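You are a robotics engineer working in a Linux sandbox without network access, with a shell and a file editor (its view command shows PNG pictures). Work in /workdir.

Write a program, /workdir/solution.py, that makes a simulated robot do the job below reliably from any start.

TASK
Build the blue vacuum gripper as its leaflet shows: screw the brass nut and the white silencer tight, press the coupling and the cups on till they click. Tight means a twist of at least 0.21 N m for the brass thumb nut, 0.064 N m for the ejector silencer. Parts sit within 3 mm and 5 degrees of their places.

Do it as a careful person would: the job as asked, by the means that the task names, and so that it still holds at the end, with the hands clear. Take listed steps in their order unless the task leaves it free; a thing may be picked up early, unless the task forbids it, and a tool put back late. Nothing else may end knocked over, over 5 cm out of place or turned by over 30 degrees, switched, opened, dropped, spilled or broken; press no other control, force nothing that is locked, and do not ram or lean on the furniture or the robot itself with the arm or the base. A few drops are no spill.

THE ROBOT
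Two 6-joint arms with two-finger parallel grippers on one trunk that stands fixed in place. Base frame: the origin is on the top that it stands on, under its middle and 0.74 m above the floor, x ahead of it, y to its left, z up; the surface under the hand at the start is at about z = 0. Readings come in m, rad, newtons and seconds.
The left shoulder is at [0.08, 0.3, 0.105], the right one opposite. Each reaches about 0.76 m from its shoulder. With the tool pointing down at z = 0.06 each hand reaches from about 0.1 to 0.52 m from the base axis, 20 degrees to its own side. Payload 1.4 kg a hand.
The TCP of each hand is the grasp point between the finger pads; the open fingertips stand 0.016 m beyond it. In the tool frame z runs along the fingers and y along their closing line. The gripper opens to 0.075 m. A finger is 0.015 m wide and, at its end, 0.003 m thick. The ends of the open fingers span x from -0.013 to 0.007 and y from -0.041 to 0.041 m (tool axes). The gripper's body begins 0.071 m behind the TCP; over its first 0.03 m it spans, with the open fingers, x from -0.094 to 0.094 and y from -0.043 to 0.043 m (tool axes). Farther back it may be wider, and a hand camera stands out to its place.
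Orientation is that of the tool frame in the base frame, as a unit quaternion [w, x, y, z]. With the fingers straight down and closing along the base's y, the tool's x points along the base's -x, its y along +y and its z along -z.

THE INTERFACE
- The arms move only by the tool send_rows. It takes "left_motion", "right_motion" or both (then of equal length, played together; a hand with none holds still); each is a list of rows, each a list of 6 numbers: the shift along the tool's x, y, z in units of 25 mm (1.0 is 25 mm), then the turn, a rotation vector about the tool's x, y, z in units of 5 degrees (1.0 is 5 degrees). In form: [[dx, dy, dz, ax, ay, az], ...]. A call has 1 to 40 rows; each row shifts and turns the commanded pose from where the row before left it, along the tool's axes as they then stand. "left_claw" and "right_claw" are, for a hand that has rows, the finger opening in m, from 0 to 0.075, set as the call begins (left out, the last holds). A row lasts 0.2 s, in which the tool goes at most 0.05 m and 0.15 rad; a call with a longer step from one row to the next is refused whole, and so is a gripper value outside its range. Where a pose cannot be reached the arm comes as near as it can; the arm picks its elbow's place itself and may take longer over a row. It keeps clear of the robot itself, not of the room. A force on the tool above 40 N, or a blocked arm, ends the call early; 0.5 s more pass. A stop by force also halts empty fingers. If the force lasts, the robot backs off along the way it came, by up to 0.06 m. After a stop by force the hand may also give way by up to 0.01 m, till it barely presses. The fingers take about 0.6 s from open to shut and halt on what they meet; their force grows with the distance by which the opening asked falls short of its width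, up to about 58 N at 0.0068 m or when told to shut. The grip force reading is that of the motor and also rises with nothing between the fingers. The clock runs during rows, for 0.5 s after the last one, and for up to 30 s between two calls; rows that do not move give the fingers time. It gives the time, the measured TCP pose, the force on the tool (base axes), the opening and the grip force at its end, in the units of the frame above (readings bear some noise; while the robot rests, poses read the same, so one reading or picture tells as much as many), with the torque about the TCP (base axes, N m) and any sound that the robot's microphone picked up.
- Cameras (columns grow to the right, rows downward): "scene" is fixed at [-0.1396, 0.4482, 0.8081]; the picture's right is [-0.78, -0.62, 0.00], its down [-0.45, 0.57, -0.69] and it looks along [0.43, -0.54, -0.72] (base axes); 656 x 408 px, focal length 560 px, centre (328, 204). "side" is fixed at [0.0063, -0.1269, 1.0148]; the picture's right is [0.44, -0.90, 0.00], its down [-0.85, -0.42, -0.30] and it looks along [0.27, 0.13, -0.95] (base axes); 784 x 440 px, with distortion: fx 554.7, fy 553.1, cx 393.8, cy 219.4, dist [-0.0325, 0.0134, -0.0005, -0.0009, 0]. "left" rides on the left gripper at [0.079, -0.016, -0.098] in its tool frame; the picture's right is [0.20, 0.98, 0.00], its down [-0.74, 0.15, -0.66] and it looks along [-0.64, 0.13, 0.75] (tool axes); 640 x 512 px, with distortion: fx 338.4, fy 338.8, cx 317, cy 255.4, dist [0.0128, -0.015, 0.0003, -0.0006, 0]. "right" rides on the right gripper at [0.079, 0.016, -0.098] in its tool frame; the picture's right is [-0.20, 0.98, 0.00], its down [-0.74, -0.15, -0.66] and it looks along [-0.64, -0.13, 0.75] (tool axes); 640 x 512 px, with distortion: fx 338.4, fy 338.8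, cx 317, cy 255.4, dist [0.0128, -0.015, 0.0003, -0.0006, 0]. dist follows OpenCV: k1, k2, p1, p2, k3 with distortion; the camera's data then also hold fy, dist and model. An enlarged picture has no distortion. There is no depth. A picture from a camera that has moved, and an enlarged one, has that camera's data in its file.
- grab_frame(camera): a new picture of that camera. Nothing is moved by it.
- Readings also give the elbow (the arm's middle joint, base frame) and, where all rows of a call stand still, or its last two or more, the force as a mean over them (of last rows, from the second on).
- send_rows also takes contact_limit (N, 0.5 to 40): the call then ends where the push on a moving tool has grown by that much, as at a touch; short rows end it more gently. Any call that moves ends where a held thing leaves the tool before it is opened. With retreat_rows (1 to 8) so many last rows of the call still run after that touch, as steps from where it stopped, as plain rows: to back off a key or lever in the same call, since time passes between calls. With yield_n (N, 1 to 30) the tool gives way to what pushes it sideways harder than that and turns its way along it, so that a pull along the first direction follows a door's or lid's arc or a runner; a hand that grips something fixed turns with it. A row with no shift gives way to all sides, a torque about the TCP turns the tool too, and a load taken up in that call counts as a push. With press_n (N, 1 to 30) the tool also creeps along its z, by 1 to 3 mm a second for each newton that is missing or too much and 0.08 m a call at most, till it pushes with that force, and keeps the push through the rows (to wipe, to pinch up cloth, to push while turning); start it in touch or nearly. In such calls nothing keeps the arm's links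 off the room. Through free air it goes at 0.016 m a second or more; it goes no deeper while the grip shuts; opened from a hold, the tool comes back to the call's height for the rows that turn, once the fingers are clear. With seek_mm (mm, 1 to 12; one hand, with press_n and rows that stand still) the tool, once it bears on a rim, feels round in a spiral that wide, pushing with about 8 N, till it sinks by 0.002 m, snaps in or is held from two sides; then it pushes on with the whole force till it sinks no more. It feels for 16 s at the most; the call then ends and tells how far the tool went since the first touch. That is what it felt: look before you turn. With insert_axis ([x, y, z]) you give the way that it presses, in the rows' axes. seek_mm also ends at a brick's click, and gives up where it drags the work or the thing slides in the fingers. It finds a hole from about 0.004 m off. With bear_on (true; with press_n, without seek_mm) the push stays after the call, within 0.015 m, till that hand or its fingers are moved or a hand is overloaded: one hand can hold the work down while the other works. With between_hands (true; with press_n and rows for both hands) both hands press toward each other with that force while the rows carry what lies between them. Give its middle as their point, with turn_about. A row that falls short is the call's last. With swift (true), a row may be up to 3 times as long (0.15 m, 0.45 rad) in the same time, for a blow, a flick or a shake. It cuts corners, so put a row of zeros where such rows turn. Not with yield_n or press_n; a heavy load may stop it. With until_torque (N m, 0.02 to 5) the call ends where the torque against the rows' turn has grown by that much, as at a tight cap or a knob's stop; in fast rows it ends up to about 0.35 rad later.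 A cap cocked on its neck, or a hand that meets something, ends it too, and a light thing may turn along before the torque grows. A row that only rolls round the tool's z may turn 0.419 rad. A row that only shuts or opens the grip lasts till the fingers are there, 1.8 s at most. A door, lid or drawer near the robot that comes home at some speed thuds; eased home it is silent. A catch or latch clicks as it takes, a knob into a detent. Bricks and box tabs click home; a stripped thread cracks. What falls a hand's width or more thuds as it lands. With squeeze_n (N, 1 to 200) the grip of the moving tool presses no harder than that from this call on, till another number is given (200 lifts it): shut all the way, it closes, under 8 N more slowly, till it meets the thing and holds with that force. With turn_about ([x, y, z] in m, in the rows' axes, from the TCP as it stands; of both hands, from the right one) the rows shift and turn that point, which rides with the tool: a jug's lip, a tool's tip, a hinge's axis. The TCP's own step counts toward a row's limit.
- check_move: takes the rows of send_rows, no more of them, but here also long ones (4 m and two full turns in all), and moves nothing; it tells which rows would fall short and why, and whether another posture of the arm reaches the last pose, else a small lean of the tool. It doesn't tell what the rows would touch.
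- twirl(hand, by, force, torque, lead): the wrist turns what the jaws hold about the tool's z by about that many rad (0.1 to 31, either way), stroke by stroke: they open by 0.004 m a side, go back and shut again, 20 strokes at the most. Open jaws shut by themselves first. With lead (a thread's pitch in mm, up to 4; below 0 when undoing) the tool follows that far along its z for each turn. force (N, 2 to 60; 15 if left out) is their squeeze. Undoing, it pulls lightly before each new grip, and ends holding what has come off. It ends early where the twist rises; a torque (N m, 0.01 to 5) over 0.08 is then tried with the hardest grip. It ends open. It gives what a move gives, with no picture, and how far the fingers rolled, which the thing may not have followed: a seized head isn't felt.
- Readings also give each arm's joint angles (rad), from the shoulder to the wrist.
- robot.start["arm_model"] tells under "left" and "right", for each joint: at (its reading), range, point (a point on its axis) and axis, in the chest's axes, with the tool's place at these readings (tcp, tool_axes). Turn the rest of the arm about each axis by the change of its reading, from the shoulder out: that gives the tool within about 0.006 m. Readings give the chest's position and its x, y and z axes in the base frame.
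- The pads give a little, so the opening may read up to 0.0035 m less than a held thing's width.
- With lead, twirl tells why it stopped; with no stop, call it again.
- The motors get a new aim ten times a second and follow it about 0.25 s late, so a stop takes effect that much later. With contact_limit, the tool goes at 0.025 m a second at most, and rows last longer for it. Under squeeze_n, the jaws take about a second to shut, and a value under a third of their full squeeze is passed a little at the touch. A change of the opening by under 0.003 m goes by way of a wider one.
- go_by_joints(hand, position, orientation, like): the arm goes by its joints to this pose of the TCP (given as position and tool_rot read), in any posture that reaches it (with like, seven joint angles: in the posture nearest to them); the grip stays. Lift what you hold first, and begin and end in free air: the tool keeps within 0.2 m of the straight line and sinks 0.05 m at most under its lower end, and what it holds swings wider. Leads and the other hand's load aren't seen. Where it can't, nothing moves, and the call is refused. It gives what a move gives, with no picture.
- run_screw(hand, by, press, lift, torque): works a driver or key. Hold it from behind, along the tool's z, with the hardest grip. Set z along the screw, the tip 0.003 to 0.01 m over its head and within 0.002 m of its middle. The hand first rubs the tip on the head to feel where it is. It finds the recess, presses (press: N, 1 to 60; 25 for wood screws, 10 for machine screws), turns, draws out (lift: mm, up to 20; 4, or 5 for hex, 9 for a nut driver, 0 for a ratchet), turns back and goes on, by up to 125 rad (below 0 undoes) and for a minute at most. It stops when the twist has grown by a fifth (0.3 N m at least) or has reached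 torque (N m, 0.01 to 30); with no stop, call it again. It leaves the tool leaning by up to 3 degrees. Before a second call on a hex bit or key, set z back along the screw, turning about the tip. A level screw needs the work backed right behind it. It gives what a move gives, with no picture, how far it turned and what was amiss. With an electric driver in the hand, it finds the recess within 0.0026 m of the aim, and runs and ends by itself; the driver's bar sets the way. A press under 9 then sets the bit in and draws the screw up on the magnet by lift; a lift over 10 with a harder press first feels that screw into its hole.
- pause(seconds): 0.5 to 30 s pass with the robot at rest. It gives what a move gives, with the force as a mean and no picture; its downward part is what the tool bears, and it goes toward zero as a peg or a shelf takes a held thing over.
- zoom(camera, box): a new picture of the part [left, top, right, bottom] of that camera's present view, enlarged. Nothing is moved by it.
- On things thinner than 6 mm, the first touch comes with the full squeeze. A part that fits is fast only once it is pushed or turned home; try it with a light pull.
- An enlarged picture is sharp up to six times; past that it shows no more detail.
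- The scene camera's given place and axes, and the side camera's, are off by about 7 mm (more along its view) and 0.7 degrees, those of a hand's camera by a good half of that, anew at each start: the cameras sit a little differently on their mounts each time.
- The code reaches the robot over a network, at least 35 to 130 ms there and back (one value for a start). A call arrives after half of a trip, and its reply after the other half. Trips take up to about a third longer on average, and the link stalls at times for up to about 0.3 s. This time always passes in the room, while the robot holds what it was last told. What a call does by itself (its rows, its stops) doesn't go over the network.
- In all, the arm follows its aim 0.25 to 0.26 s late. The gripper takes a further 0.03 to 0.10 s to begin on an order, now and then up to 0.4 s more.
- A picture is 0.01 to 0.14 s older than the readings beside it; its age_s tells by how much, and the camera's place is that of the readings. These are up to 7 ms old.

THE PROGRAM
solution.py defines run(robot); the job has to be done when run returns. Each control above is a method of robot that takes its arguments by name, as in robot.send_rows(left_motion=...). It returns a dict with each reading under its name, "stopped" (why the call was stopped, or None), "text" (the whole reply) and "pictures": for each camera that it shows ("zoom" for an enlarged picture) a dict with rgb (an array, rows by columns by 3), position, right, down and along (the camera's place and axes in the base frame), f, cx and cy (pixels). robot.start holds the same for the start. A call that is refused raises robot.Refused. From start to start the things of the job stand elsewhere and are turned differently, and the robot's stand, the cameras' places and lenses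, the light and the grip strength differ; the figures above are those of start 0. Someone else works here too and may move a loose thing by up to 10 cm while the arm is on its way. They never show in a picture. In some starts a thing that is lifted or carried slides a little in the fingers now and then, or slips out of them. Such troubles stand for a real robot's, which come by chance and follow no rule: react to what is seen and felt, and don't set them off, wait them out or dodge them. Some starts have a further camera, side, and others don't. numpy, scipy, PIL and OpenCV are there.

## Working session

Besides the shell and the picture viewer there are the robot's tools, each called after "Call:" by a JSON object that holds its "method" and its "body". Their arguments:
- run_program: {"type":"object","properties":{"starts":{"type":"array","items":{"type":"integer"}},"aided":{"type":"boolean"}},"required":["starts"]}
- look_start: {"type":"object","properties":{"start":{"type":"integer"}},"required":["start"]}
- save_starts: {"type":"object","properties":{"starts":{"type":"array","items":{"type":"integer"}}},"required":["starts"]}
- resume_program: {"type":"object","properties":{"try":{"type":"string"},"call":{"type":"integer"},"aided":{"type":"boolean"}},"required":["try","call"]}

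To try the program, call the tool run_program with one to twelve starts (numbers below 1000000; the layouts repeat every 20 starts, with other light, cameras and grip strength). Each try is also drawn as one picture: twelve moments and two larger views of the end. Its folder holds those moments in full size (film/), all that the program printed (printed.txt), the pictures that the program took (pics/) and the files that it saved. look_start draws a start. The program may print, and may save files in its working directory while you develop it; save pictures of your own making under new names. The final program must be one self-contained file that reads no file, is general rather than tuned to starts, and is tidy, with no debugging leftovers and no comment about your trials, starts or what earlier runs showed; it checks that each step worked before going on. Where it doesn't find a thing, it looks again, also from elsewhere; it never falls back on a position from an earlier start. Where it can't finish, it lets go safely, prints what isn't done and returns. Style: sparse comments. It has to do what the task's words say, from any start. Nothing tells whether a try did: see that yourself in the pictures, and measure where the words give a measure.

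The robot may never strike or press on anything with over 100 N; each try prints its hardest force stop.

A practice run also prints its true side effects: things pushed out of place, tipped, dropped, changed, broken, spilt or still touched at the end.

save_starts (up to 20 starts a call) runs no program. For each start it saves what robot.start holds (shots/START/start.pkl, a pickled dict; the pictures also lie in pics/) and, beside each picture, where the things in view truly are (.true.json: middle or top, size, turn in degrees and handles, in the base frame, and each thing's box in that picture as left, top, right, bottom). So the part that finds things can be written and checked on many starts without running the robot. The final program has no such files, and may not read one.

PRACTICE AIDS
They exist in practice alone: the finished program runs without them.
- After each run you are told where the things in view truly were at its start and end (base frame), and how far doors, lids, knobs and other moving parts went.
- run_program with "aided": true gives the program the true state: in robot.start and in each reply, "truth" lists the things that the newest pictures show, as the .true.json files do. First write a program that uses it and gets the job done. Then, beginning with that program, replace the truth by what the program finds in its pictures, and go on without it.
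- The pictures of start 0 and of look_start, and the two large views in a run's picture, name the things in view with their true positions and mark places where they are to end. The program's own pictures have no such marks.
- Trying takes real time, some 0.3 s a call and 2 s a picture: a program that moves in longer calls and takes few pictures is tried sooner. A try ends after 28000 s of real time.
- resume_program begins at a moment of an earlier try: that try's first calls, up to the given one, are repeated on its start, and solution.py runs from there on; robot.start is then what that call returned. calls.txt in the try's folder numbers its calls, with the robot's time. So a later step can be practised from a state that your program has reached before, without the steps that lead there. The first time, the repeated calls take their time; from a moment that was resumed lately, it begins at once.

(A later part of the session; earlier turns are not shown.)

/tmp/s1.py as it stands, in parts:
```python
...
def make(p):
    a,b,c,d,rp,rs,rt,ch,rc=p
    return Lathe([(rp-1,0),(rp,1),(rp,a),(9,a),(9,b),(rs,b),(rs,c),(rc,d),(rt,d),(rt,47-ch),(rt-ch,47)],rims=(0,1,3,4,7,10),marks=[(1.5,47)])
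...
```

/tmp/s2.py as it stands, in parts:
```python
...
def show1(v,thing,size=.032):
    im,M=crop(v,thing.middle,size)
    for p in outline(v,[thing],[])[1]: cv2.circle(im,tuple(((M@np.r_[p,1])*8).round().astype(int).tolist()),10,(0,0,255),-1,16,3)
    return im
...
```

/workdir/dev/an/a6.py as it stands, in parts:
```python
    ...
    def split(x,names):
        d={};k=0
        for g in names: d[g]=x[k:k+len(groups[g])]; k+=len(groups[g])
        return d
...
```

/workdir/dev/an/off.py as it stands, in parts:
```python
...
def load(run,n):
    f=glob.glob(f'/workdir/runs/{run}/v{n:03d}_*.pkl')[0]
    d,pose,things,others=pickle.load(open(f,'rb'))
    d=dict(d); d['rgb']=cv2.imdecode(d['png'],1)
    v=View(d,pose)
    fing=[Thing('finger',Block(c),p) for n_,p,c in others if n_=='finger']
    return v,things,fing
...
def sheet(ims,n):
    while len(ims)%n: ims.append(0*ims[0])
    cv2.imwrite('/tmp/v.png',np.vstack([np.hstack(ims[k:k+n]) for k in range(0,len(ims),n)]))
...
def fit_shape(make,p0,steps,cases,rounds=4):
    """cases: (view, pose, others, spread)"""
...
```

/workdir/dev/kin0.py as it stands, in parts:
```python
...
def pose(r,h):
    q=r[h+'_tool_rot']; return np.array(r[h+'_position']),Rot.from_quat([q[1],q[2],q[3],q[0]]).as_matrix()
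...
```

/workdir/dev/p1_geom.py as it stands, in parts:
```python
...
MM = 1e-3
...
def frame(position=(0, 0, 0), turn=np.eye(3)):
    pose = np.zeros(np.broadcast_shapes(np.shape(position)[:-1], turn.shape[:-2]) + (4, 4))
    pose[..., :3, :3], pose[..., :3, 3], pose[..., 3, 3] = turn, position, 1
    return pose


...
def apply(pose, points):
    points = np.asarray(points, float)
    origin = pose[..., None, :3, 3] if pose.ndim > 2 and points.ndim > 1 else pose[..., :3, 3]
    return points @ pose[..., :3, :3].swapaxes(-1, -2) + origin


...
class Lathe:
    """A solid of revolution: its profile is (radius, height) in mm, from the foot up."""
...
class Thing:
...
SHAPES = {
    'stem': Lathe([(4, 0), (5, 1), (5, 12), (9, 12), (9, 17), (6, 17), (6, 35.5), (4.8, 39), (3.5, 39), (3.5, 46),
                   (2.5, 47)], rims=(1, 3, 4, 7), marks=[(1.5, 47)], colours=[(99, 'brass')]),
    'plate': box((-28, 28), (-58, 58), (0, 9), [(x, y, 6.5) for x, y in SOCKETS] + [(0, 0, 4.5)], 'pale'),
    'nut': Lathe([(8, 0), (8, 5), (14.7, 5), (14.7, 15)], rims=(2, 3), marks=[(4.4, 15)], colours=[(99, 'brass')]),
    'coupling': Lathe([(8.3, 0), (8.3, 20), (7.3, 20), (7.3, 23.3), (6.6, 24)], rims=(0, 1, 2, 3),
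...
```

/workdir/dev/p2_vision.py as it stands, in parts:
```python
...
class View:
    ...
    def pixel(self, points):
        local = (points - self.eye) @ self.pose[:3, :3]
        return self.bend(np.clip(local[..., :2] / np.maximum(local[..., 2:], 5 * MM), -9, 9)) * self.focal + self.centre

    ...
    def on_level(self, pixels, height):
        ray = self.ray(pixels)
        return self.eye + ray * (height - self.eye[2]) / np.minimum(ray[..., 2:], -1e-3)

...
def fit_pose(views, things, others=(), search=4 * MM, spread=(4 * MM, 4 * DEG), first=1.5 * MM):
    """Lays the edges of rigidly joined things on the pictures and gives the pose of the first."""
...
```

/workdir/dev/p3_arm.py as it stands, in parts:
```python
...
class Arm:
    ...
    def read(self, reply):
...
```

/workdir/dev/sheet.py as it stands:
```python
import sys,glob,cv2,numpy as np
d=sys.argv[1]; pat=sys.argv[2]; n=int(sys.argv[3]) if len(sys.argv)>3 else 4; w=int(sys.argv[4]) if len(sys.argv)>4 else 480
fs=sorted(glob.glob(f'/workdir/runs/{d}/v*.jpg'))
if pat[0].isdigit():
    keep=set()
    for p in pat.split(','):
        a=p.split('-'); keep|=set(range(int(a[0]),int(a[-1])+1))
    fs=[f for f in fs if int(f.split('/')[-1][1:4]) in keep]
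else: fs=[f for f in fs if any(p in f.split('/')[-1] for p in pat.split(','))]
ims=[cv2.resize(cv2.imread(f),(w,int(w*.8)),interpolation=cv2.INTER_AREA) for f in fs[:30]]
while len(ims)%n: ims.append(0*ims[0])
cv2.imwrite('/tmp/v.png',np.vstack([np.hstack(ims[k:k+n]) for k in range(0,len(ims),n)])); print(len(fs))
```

View /tmp/v.png

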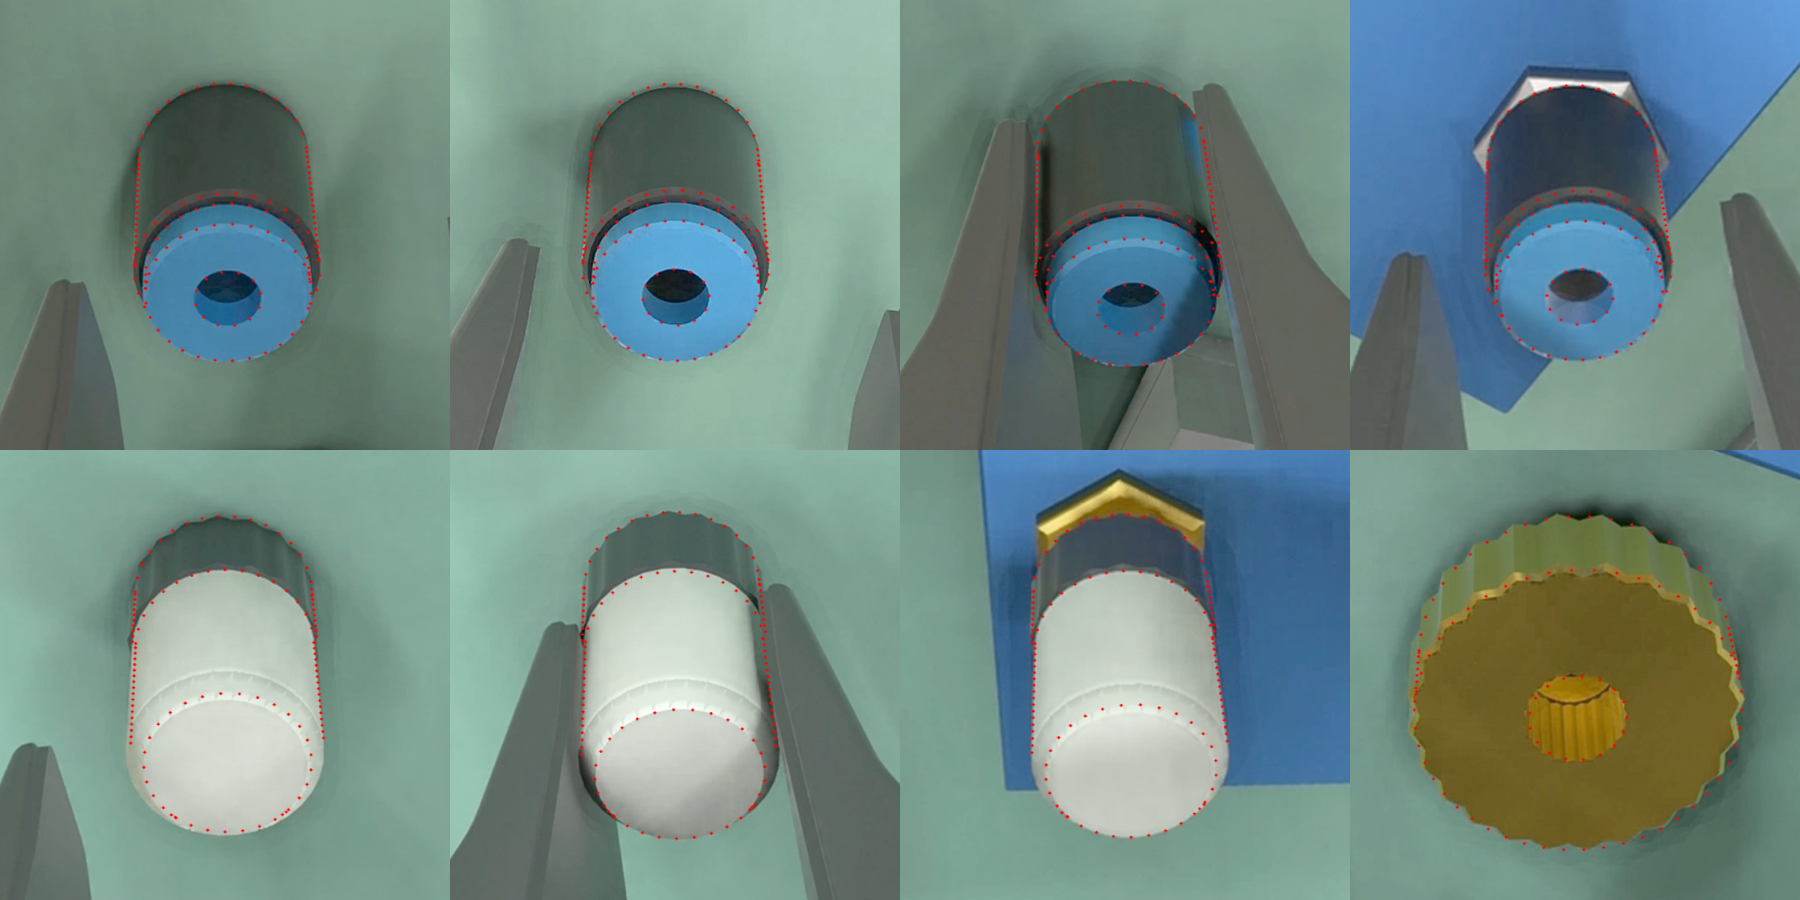

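```bash
cd /workdir; python - <<'E'
import json,glob
f=sorted(glob.glob('shots/1/**/*scene*.true.json',recursive=True))[0]
d=json.load(open(f))
d=d if isinstance(d,list) else d.get('things',d)
for t in d: print({k:v for k,v in t.items() if k!='box'})
E
cat > /tmp/s5.py <<'E'
exec(open('/tmp/s2.py').read().split("if __name__")[0])
def up(p,z): 
    return frame([*p[:2,3],z])
ims=[]
def go(name,make,p0,steps,views):
    cases=[]
    for run,n,z in views:
        v,th,f=load(run,n)
        if z is None: cases.append((v,th[0][1],[Thing('finger',x.shape,x.pose) for x in f],(2*MM,.3*MM,2*MM,.005,.03,.005)))
        else:
            P=apply(th[0][1],SHAPES[name].centre); Q=v.on_level(v.pixel(P),z*MM+SHAPES[name].centre[2])
            cases.append((v,frame([*Q[:2],z*MM]),f,(3*MM,3*MM,.05*MM,.005,.005,.005)))
    p,poses=fit_shape(make,p0,steps,cases,4)
    for c,q in zip(cases,poses):
        f=fit_pose([c[0]],[Thing('x',make(p),q)],c[2],0,(3*MM,3*MM,2*MM,.01,.01,.01),1*MM)
        print(name,round(f.support,2),f.count,f.pose[:3,3]*1e3,f.pose[:2,2]*1e3)
    for c,q in list(zip(cases,poses))[:3]: ims.append(cv2.resize(show1(c[0],Thing('x',make(p),q),.042),(450,450),interpolation=cv2.INTER_AREA))
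def cou(p):
    r,h,rb,hb,H,rt,ri,ch=p
    return Lathe([(r-ch,0),(r,ch),(r,h),(6,h),(6,hb),(rb,hb),(rb,H-(rb-rt)),(rt,H)],rims=(0,2,5,7),marks=[(ri,H)])
go('coupling',cou,[8.5,18.5,7.4,21,24,6.8,3,.5],[.2,.6,.2,.5,.4,.2,.15,.3],[('016_start4',30,1),('016_start1',17,1),('016_start4',41,48)])
def sil(p):
    r,h,rw,hw,H,rt=p
    return Lathe([(r,0),(r,h),(rw,h),(rw,hw),(rt,H)],rims=(0,2,3,4))
go('silencer',sil,[8.9,10,8.5,26,29,7],[.2,.6,.2,.6,.4,.3],[('016_start1',30,1),('016_start1',39,51.5),('016_start1',41,51.5)])
def nut(p):
    r,a,H,ri=p
    return Lathe([(8,0),(8,a),(r,a),(r,H),(r-.01,H)],rims=(2,3),marks=[(ri,H)])
go('nut',nut,[14.7,5,15,4.4],[.2,.6,.4,.2],[('016_start1',80,1)])
sheet(ims,4)
E
python /tmp/s5.py
```

```text
{'name': 'cup stem', 'centre': [0.205, -0.112, 0.024], 'size': [0.018, 0.018, 0.047], 'yaw': 174.0, 'tilt': 0, 'foot_top_z': [0.0, 0.047]}
{'name': 'cup stem', 'centre': [0.436, -0.037, 0.024], 'size': [0.018, 0.018, 0.047], 'yaw': -81.0, 'tilt': 0, 'foot_top_z': [0.0, 0.047]}
{'name': 'cup stem', 'centre': [0.208, -0.061, 0.024], 'size': [0.018, 0.018, 0.047], 'yaw': 56.0, 'tilt': 0, 'foot_top_z': [0.0, 0.047]}
{'name': 'cup stem', 'centre': [0.257, -0.055, 0.024], 'size': [0.018, 0.018, 0.047], 'yaw': 90.0, 'tilt': 0, 'foot_top_z': [0.0, 0.047]}
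{'name': 'clamp plate', 'centre': [0.379, -0.27, 0.005], 'size': [0.116, 0.056, 0.009], 'yaw': 1.0, 'tilt': 0, 'foot_top_z': [0.0, 0.009]}
{'name': 'brass thumb nut', 'centre': [0.339, -0.192, 0.008], 'size': [0.03, 0.03, 0.015], 'yaw': -87.0, 'tilt': 0, 'foot_top_z': [0.0, 0.015]}
{'name': 'ejector silencer', 'centre': [0.127, 0.049, 0.015], 'size': [0.018, 0.018, 0.029], 'yaw': 127.0, 'tilt': 0, 'foot_top_z': [0.0, 0.029]}
{'name': 'hose coupling', 'centre': [0.449, 0.016, 0.012], 'size': [0.017, 0.017, 0.024], 'yaw': -44.0, 'tilt': 0, 'foot_top_z': [0.0, 0.024]}
{'name': 'suction cup', 'centre': [0.199, 0.045, 0.012], 'size': [0.026, 0.026, 0.024], 'yaw': -56.0, 'tilt': 0, 'foot_top_z': [0.0, 0.024]}
{'name': 'suction cup', 'centre': [0.315, 0.243, 0.012], 'size': [0.026, 0.026, 0.024], 'yaw': 94.0, 'tilt': 0, 'foot_top_z': [0.0, 0.024]}
{'name': 'suction cup', 'centre': [0.346, -0.342, 0.012], 'size': [0.026, 0.026, 0.024], 'yaw': -74.0, 'tilt': 0, 'foot_top_z': [0.0, 0.024]}
{'name': 'suction cup', 'centre': [0.307, 0.076, 0.012], 'size': [0.026, 0.026, 0.024], 'yaw': -100.0, 'tilt': 0, 'foot_top_z': [0.0, 0.024]}
{'name': 'blue pump head', 'centre': [0.36, 0.32, 0.013], 'size': [0.056, 0.1, 0.025], 'yaw': -90.0, 'tilt': 0, 'foot_top_z': [0.0, 0.025]}
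{'name': 'inlet filter', 'centre': [0.465, 0.33, 0.02], 'size': [0.024, 0.024, 0.04], 'yaw': -90.0, 'tilt': 0, 'foot_top_z': [0.0, 0.04]}
{'name': 'valve plate', 'centre': [0.36, 0.408, 0.005], 'size': [0.056, 0.1, 0.01], 'yaw': -90.0, 'tilt': 0, 'foot_top_z': [0.0, 0.01]}
{'name': 'pump diaphragm', 'centre': [0.468, 0.405, 0.007], 'size': [0.044, 0.044, 0.014], 'yaw': -90.0, 'tilt': 0, 'foot_top_z': [0.0, 0.015]}
0 0.638 [8.3, 19.1, 7.8, 21.0, 24.0, 7.0, 3.0, 5.3]
1 0.65 [8.4, 19.4, 7.7, 20.75, 24.0, 7.0, 3.0, 5.3]
2 0.661 [8.4, 19.2, 7.63, 20.75, 24.0, 7.0, 2.95, 5.3]
3 0.665 [8.35, 19.2, 7.58, 20.62, 24.0, 7.05, 2.95, 5.22]
coupling 0.79 83 [439.3 -38.3   1.2] [13.   3.1]
coupling 0.76 80 [447.1  13.6   1.1] [5.1 0.9]
coupling 0.78 83 [336.9 -70.6  49. ] [3.7 5.5]
0 0.661 [8.9, 8.8, 8.7, 27.2, 29.0, 7.0]
1 0.712 [9.1, 9.7, 8.7, 27.2, 29.0, 7.15]
2 0.723 [9.1, 9.5, 8.7, 27.0, 29.13, 7.15]
3 0.724 [9.1, 9.5, 8.7, 27.0, 29.13, 7.15]
silencer 0.92 140 [131.8  53.3   2. ] [11.4 -4.3]
silencer 0.78 115 [ 341.3 -141.2   50.9] [3.7 0.6]
silencer 0.77 116 [ 341.  -141.9   50.7] [7.4 2.9]
0 0.638 [14.3, 4.4, 15.0, 4.6]
1 0.642 [14.3, 4.4, 15.0, 4.5]
2 0.642 [14.3, 4.4, 15.0, 4.5]
3 0.642 [14.3, 4.4, 15.0, 4.5]
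nut 0.54 59 [ 337.8 -191.5    1.4] [-1.4  0.3]
```

View /tmp/v.png

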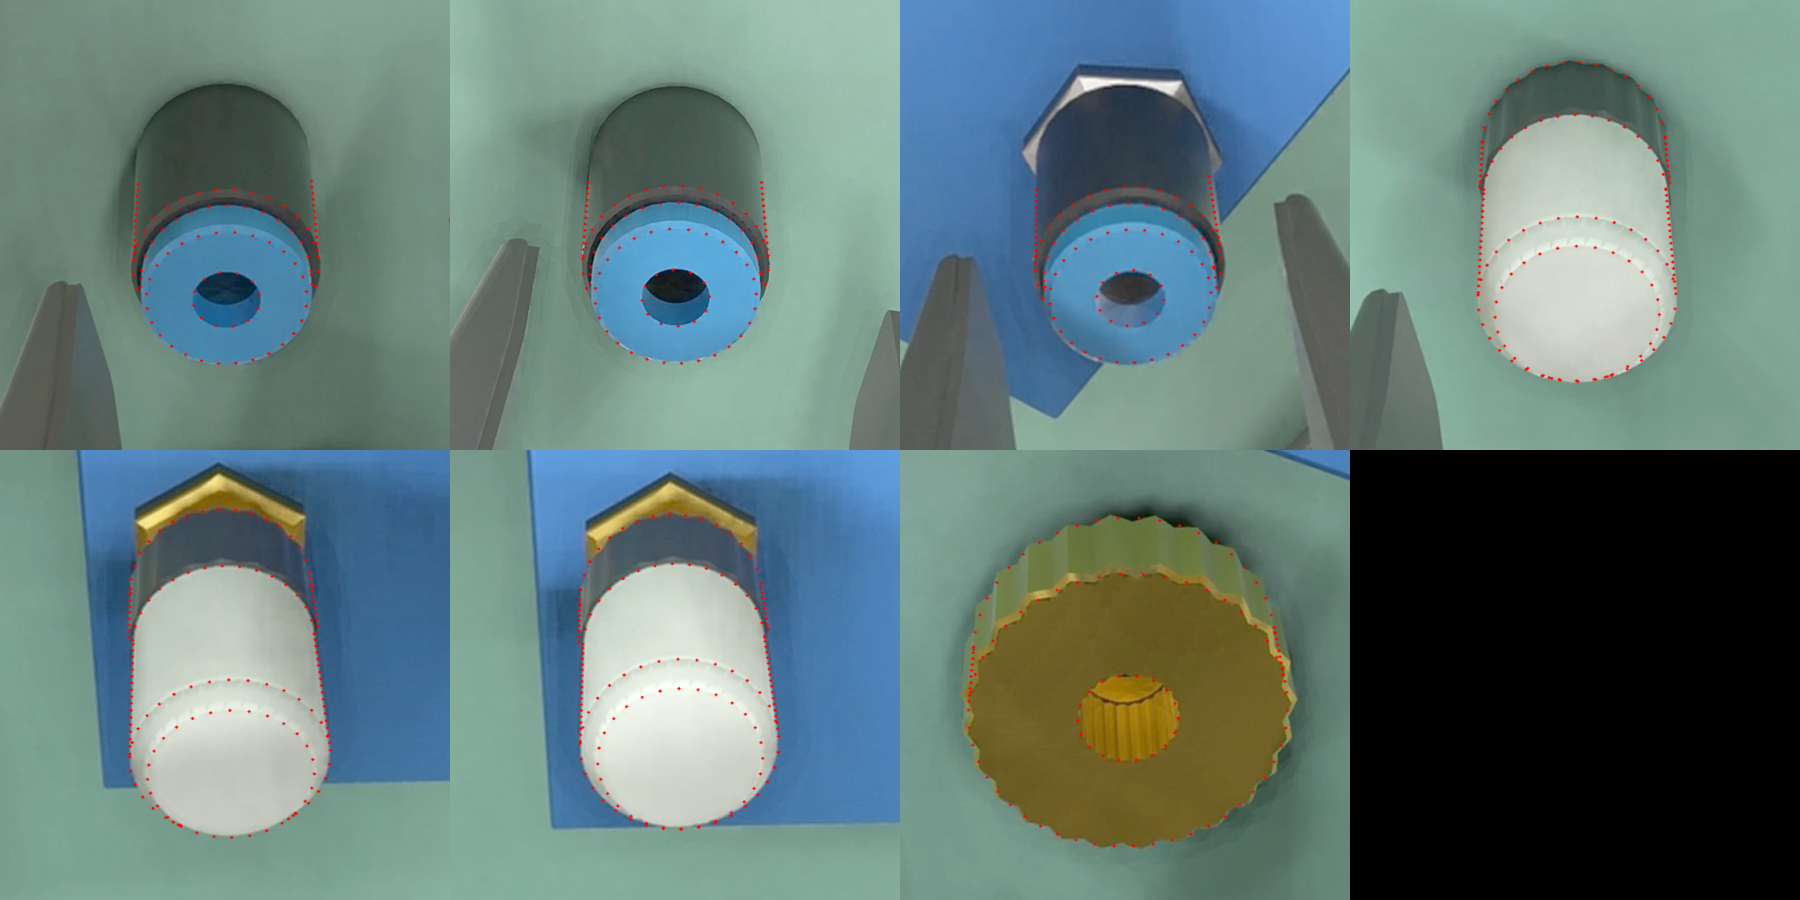

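```bash
cd /workdir; python - <<'E'
s=open('/tmp/s5.py').read()
s=s.replace("[8.5,18.5,7.4,21,24,6.8,3,.5],[.2,.6,.2,.5,.4,.2,.15,.3]","[8.4,19,7.55,20.7,24,7.4,3,.01],[.2,.6,.2,.5,.3,0,.15,0]")
s=s.replace("(rb,H-(rb-rt)),(rt,H)],rims=(0,2,5,7)","(rb,H-.5),(rb-.5,H)],rims=(0,2,5,6)")
s=s[:s.index('def sil')]+'sheet(ims,3)\n'
open('/tmp/s6.py','w').write(s)
E
python /tmp/s6.py
```

```text
0 0.689 [8.4, 19.0, 7.55, 20.7, 24.0, 7.4, 3.0, 0.01]
1 0.699 [8.4, 19.3, 7.55, 20.45, 24.0, 7.4, 2.92, 0.01]
2 0.708 [8.47, 19.3, 7.48, 20.45, 23.8, 7.4, 2.92, 0.01]
3 0.712 [8.47, 19.3, 7.48, 20.2, 23.8, 7.4, 2.96, 0.01]
coupling 0.88 122 [439.5 -38.3   1.8] [ 7.3 -7. ]
coupling 0.83 115 [447.2  14.1   0.2] [2.7 1.1]
coupling 0.81 112 [336.9 -70.4  49.1] [ 3.  -0.9]
```

View /tmp/v.png

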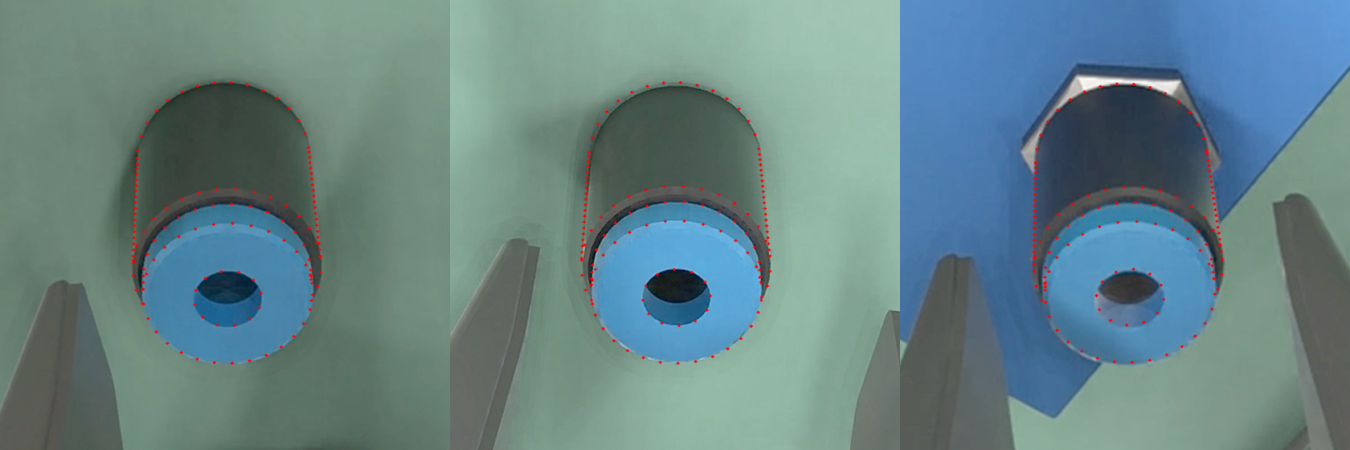

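```bash
cd /workdir; grep -E 'observe|FAIL|Trouble|plans|calibrated' runs/016_start4/log.txt | cut -c1-200 | head -50; grep -E 'blob dark' runs/016_start4/log.txt | awk '{print}' | cut -c1-120 | awk -F'mm' '{split($2,a,/[][ ]+/); if (a[2]>0.55 && a[3]<0.45 && a[4]*a[5]>0.6) print}' | head -20
```

```text
[13 #11] observe right 646 ['rac0', 'sil0', 'cup0', 'cup0']
[20 #14] observe right 590 ['rac0', 'sil0', 'cup0', 'cup0', 'pla0', 'cou0']
[20 #14] calibrated right [ -0.3 -13.9   7.1   5.1 -31.2 -27.6   0.   -0.   -0.5  -1.2  -2.7  -0.    5.5  -5.5  -0.8  -4.   -0.9   3.8] [ 338.3 -156.9   45.2    0.1    6.2    9.9]
[34 #19] observe left 526 ['rac0', 'sil0', 'cup0', 'cup0', 'pla0', 'cou0', 'ste0']
[46 #22] observe left 494 ['rac0', 'sil0', 'cup0', 'cup0', 'pla0', 'cou0', 'ste0']
[57 #25] observe left 411 ['rac0', 'sil0', 'cup0', 'cup0', 'pla0', 'cou0', 'ste0', 'ste0']
[57 #25] calibrated left [ -4.6   5.1 -11.7   8.1   1.9  86.   -2.   -0.5  -0.9   4.9  -2.    0.3  -0.8   0.2  -1.2  -5.2   1.4   0.1] [ 338.3 -156.9   45.2    0.1    6.2    9.9]
[72 #28] observe right 282 ['rac0', 'sil0', 'cup0', 'cup0', 'pla0', 'cou0', 'ste0', 'ste0', 'cup0', 'nut0', 'ste0']
[80 #30] observe right 193 ['rac0', 'sil0', 'cup0', 'cup0', 'pla0', 'cou0', 'ste0', 'ste0', 'cup0', 'nut0', 'ste0']
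[91 #32] observe right 137 ['rac0', 'sil0', 'cup0', 'cup0', 'pla0', 'cou0', 'ste0', 'ste0', 'cup0', 'nut0', 'ste0']
[102 #35] observe left 125 ['rac0', 'sil0', 'cup0', 'cup0', 'pla0', 'cou0', 'ste0', 'ste0', 'cup0', 'nut0', 'ste0', 'cup0']
[111 #37] observe left 109 ['rac0', 'sil0', 'cup0', 'cup0', 'pla0', 'cou0', 'ste0', 'ste0', 'cup0', 'nut0', 'ste0', 'cup0']
[122 #40] observe right 103 ['rac0', 'sil0', 'cup0', 'cup0', 'pla0', 'cou0', 'ste0', 'ste0', 'cup0', 'nut0', 'ste0', 'cup0']
[127 #42] observe right 101 ['rac0', 'sil0', 'cup0', 'cup0', 'pla0', 'cou0', 'ste0', 'ste0', 'cup0', 'nut0', 'ste0', 'cup0']
[137 #44] observe right 101 ['rac0', 'sil0', 'cup0', 'cup0', 'pla0', 'cou0', 'ste0', 'ste0', 'cup0', 'nut0', 'ste0', 'cup0']
[146 #46] observe right 94 ['rac0', 'sil0', 'cup0', 'cup0', 'pla0', 'cou0', 'ste0', 'ste0', 'cup0', 'nut0', 'ste0', 'cup0']
[158 #49] observe left 87 ['rac0', 'sil0', 'cup0', 'cup0', 'pla0', 'cou0', 'ste0', 'ste0', 'cup0', 'nut0', 'ste0', 'cup0']
[165 #51] observe left 87 ['rac0', 'sil0', 'cup0', 'cup0', 'pla0', 'cou0', 'ste0', 'ste0', 'cup0', 'nut0', 'ste0', 'cup0']
[179 #53] observe left 87 ['rac0', 'sil0', 'cup0', 'cup0', 'pla0', 'cou0', 'ste0', 'ste0', 'cup0', 'nut0', 'ste0', 'cup0']
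[195 #56] observe right 82 ['rac0', 'sil0', 'cup0', 'cup0', 'pla0', 'cou0', 'ste0', 'ste0', 'cup0', 'nut0', 'ste0', 'cup0']
[199 #58] observe right 80 ['rac0', 'sil0', 'cup0', 'cup0', 'pla0', 'cou0', 'ste0', 'ste0', 'cup0', 'nut0', 'ste0', 'cup0']
[199 #58] plans [(np.float64(4.5), 'right', 0, 0)]
[216 #61] observe right 79 ['rac0', 'sil0', 'cup0', 'cup0', 'pla0', 'cou0', 'ste0', 'ste0', 'cup0', 'nut0', 'ste0', 'cup0', 'ste0', 'cou90']
[270 #91] plans [(np.float64(3.4), 'right', 0, 0)]
[275 #95] observe right 78 ['rac0', 'cup0', 'cup0', 'pla0', 'ste0', 'ste0', 'cup0', 'nut0', 'ste0', 'cup0', 'ste0', 'cou90', 'cou90']
[275 #95] FAIL fit_part(name)
    raise Trouble(f'the {thing.name} is not where it was seen')
<run_path>.Trouble: the silencer is not where it was seen
[275 #95] plans [None, (np.float64(3.4), 'right', 0, 0), (np.float64(3.0), 'right', 0, 0), (np.float64(4.7), 'right', 0, 0)]
[293 #98] observe right 78 ['rac0', 'cup0', 'cup0', 'pla0', 'ste0', 'ste0', 'cup0', 'nut0', 'ste0', 'cup0', 'ste0', 'cou90', 'cou90']
[341 #120] plans [None, (np.float64(3.4), 'right', 0, 1), (np.float64(3.0), 'right', 0, 1)]
[349 #123] observe right 78 ['rac0', 'cup0', 'cup0', 'pla0', 'ste0', 'ste0', 'cup0', 'nut0', 'ste0', 'cup0', 'cou90', 'cou90']
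[391 #144] plans [(np.float64(9.1), 'left', 30, 2), (np.float64(3.1), 'right', 0, 2)]
[399 #147] observe left 78 ['rac0', 'cup0', 'cup0', 'pla0', 'ste0', 'cup0', 'nut0', 'ste0', 'cup0', 'cou90', 'cou90']
[461 #173] plans [(np.float64(6.3), 'left', 30, 3)]
[461 #173] FAIL ^^^^^^^^^^^^^^^^^^^^^^^^^^^^^^^^^^^^^^^^^^^^^^
    raise Trouble(f'no free way for the {arm.side} arm')
<run_path>.Trouble: no free way for the left arm
[461 #173] plans [None]
[461 #173] FAIL (name)
    plan, thing = max([pair for pair in plans if pair[0]], key=lambda pair: pair[0].cost)
[461 #173] plans [None]
[461 #173] FAIL (name)
    plan, thing = max([pair for pair in plans if pair[0]], key=lambda pair: pair[0].cost)
[461 #173] plans [(np.float64(5.8), 'right', 0, 1), (np.float64(5.8), 'right', 0, 1), (np.float64(4.7), 'left', 20, 2), (np.float64(4.7), 'left', 20, 2)]
[484 #176] observe right 75 ['rac0', 'cup0', 'cup0', 'pla0', 'cup0', 'nut0', 'ste0', 'cup0', 'cou90', 'cou90']
[530 #203] plans [(np.float64(2.9), 'right', 0, 2), (np.float64(2.8), 'right', 0, 2), (np.float64(2.8), 'right', 0, 2)]
[536 #207] observe right 75 ['rac0', 'cup0', 'pla0', 'cup0', 'nut0', 'ste0', 'cup0', 'cou90', 'cou90']
[582 #234] plans [(np.float64(3.0), 'right', 0, 0), (np.float64(3.0), 'right', 0, 0)]
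[587 #237] observe right 75 ['rac0', 'pla0', 'cup0', 'ste0', 'cup0', 'cou90', 'cou90']
    [216 #61] blob dark coupling 90 [420.4   2.9   8.3]mm [0.74 0.33 0.96 1.  ]
    [275 #95] blob dark coupling 90 [335.   10.9   8.3]mm [0.62 0.11 1.   1.  ]
```

```bash
cd /workdir; python dev/sheet.py 016_start4 5-28 4 480 >/dev/null; ls runs/016_start4/*.jpg | head -30 | xargs -n1 basename | tr '\n' ' '; python - <<'E'
import json,glob
f=sorted(glob.glob('shots/4/**/*side*.true.json',recursive=True)+glob.glob('shots/4/**/*scene*.true.json',recursive=True))
for g in f:
  d=json.load(open(g))
  d=d if isinstance(d,list) else d.get('things',d)
  print([(t['name'][-6:],t['centre'][:2]) for t in d])
E
```

```text
v001_find.jpg v002_seat.jpg v003_body.jpg v004_body.jpg v005_observe.jpg v006_body.jpg v007_observe.jpg v008_seat.jpg v009_body.jpg v010_observe.jpg v011_body.jpg v012_observe.jpg v013_body.jpg v014_observe.jpg v015_observe.jpg v016_observe.jpg v017_observe.jpg v018_observe.jpg v019_observe.jpg v020_observe.jpg v021_observe.jpg v022_observe.jpg v023_observe.jpg v024_observe.jpg v025_observe.jpg v026_observe.jpg v027_observe.jpg v028_observe.jpg v029_observe.jpg v030_part.jpg [('p stem', [0.463, 0.123]), ('p stem', [0.27, 0.088]), ('p stem', [0.18, -0.216]), ('p stem', [0.48, -0.063]), (' plate', [0.332, -0.426]), ('mb nut', [0.16, -0.133]), ('lencer', [0.312, -0.022]), ('upling', [0.441, -0.038]), ('on cup', [0.222, -0.154]), ('on cup', [0.437, -0.305]), ('on cup', [0.454, -0.21]), ('on cup', [0.186, -0.025]), (' plate', [0.36, 0.308]), ('filter', [0.465, 0.23]), ('phragm', [0.468, 0.305]), ('p head', [0.36, 0.22])]
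[('p stem', [0.463, 0.123]), ('p stem', [0.27, 0.088]), ('p stem', [0.18, -0.216]), ('p stem', [0.48, -0.063]), (' plate', [0.332, -0.426]), ('mb nut', [0.16, -0.133]), ('lencer', [0.312, -0.022]), ('upling', [0.441, -0.038]), ('on cup', [0.222, -0.154]), ('on cup', [0.437, -0.305]), ('on cup', [0.454, -0.21]), ('on cup', [0.186, -0.025]), (' plate', [0.36, 0.308]), ('filter', [0.465, 0.23]), ('phragm', [0.468, 0.305]), ('p head', [0.36, 0.22])]
```

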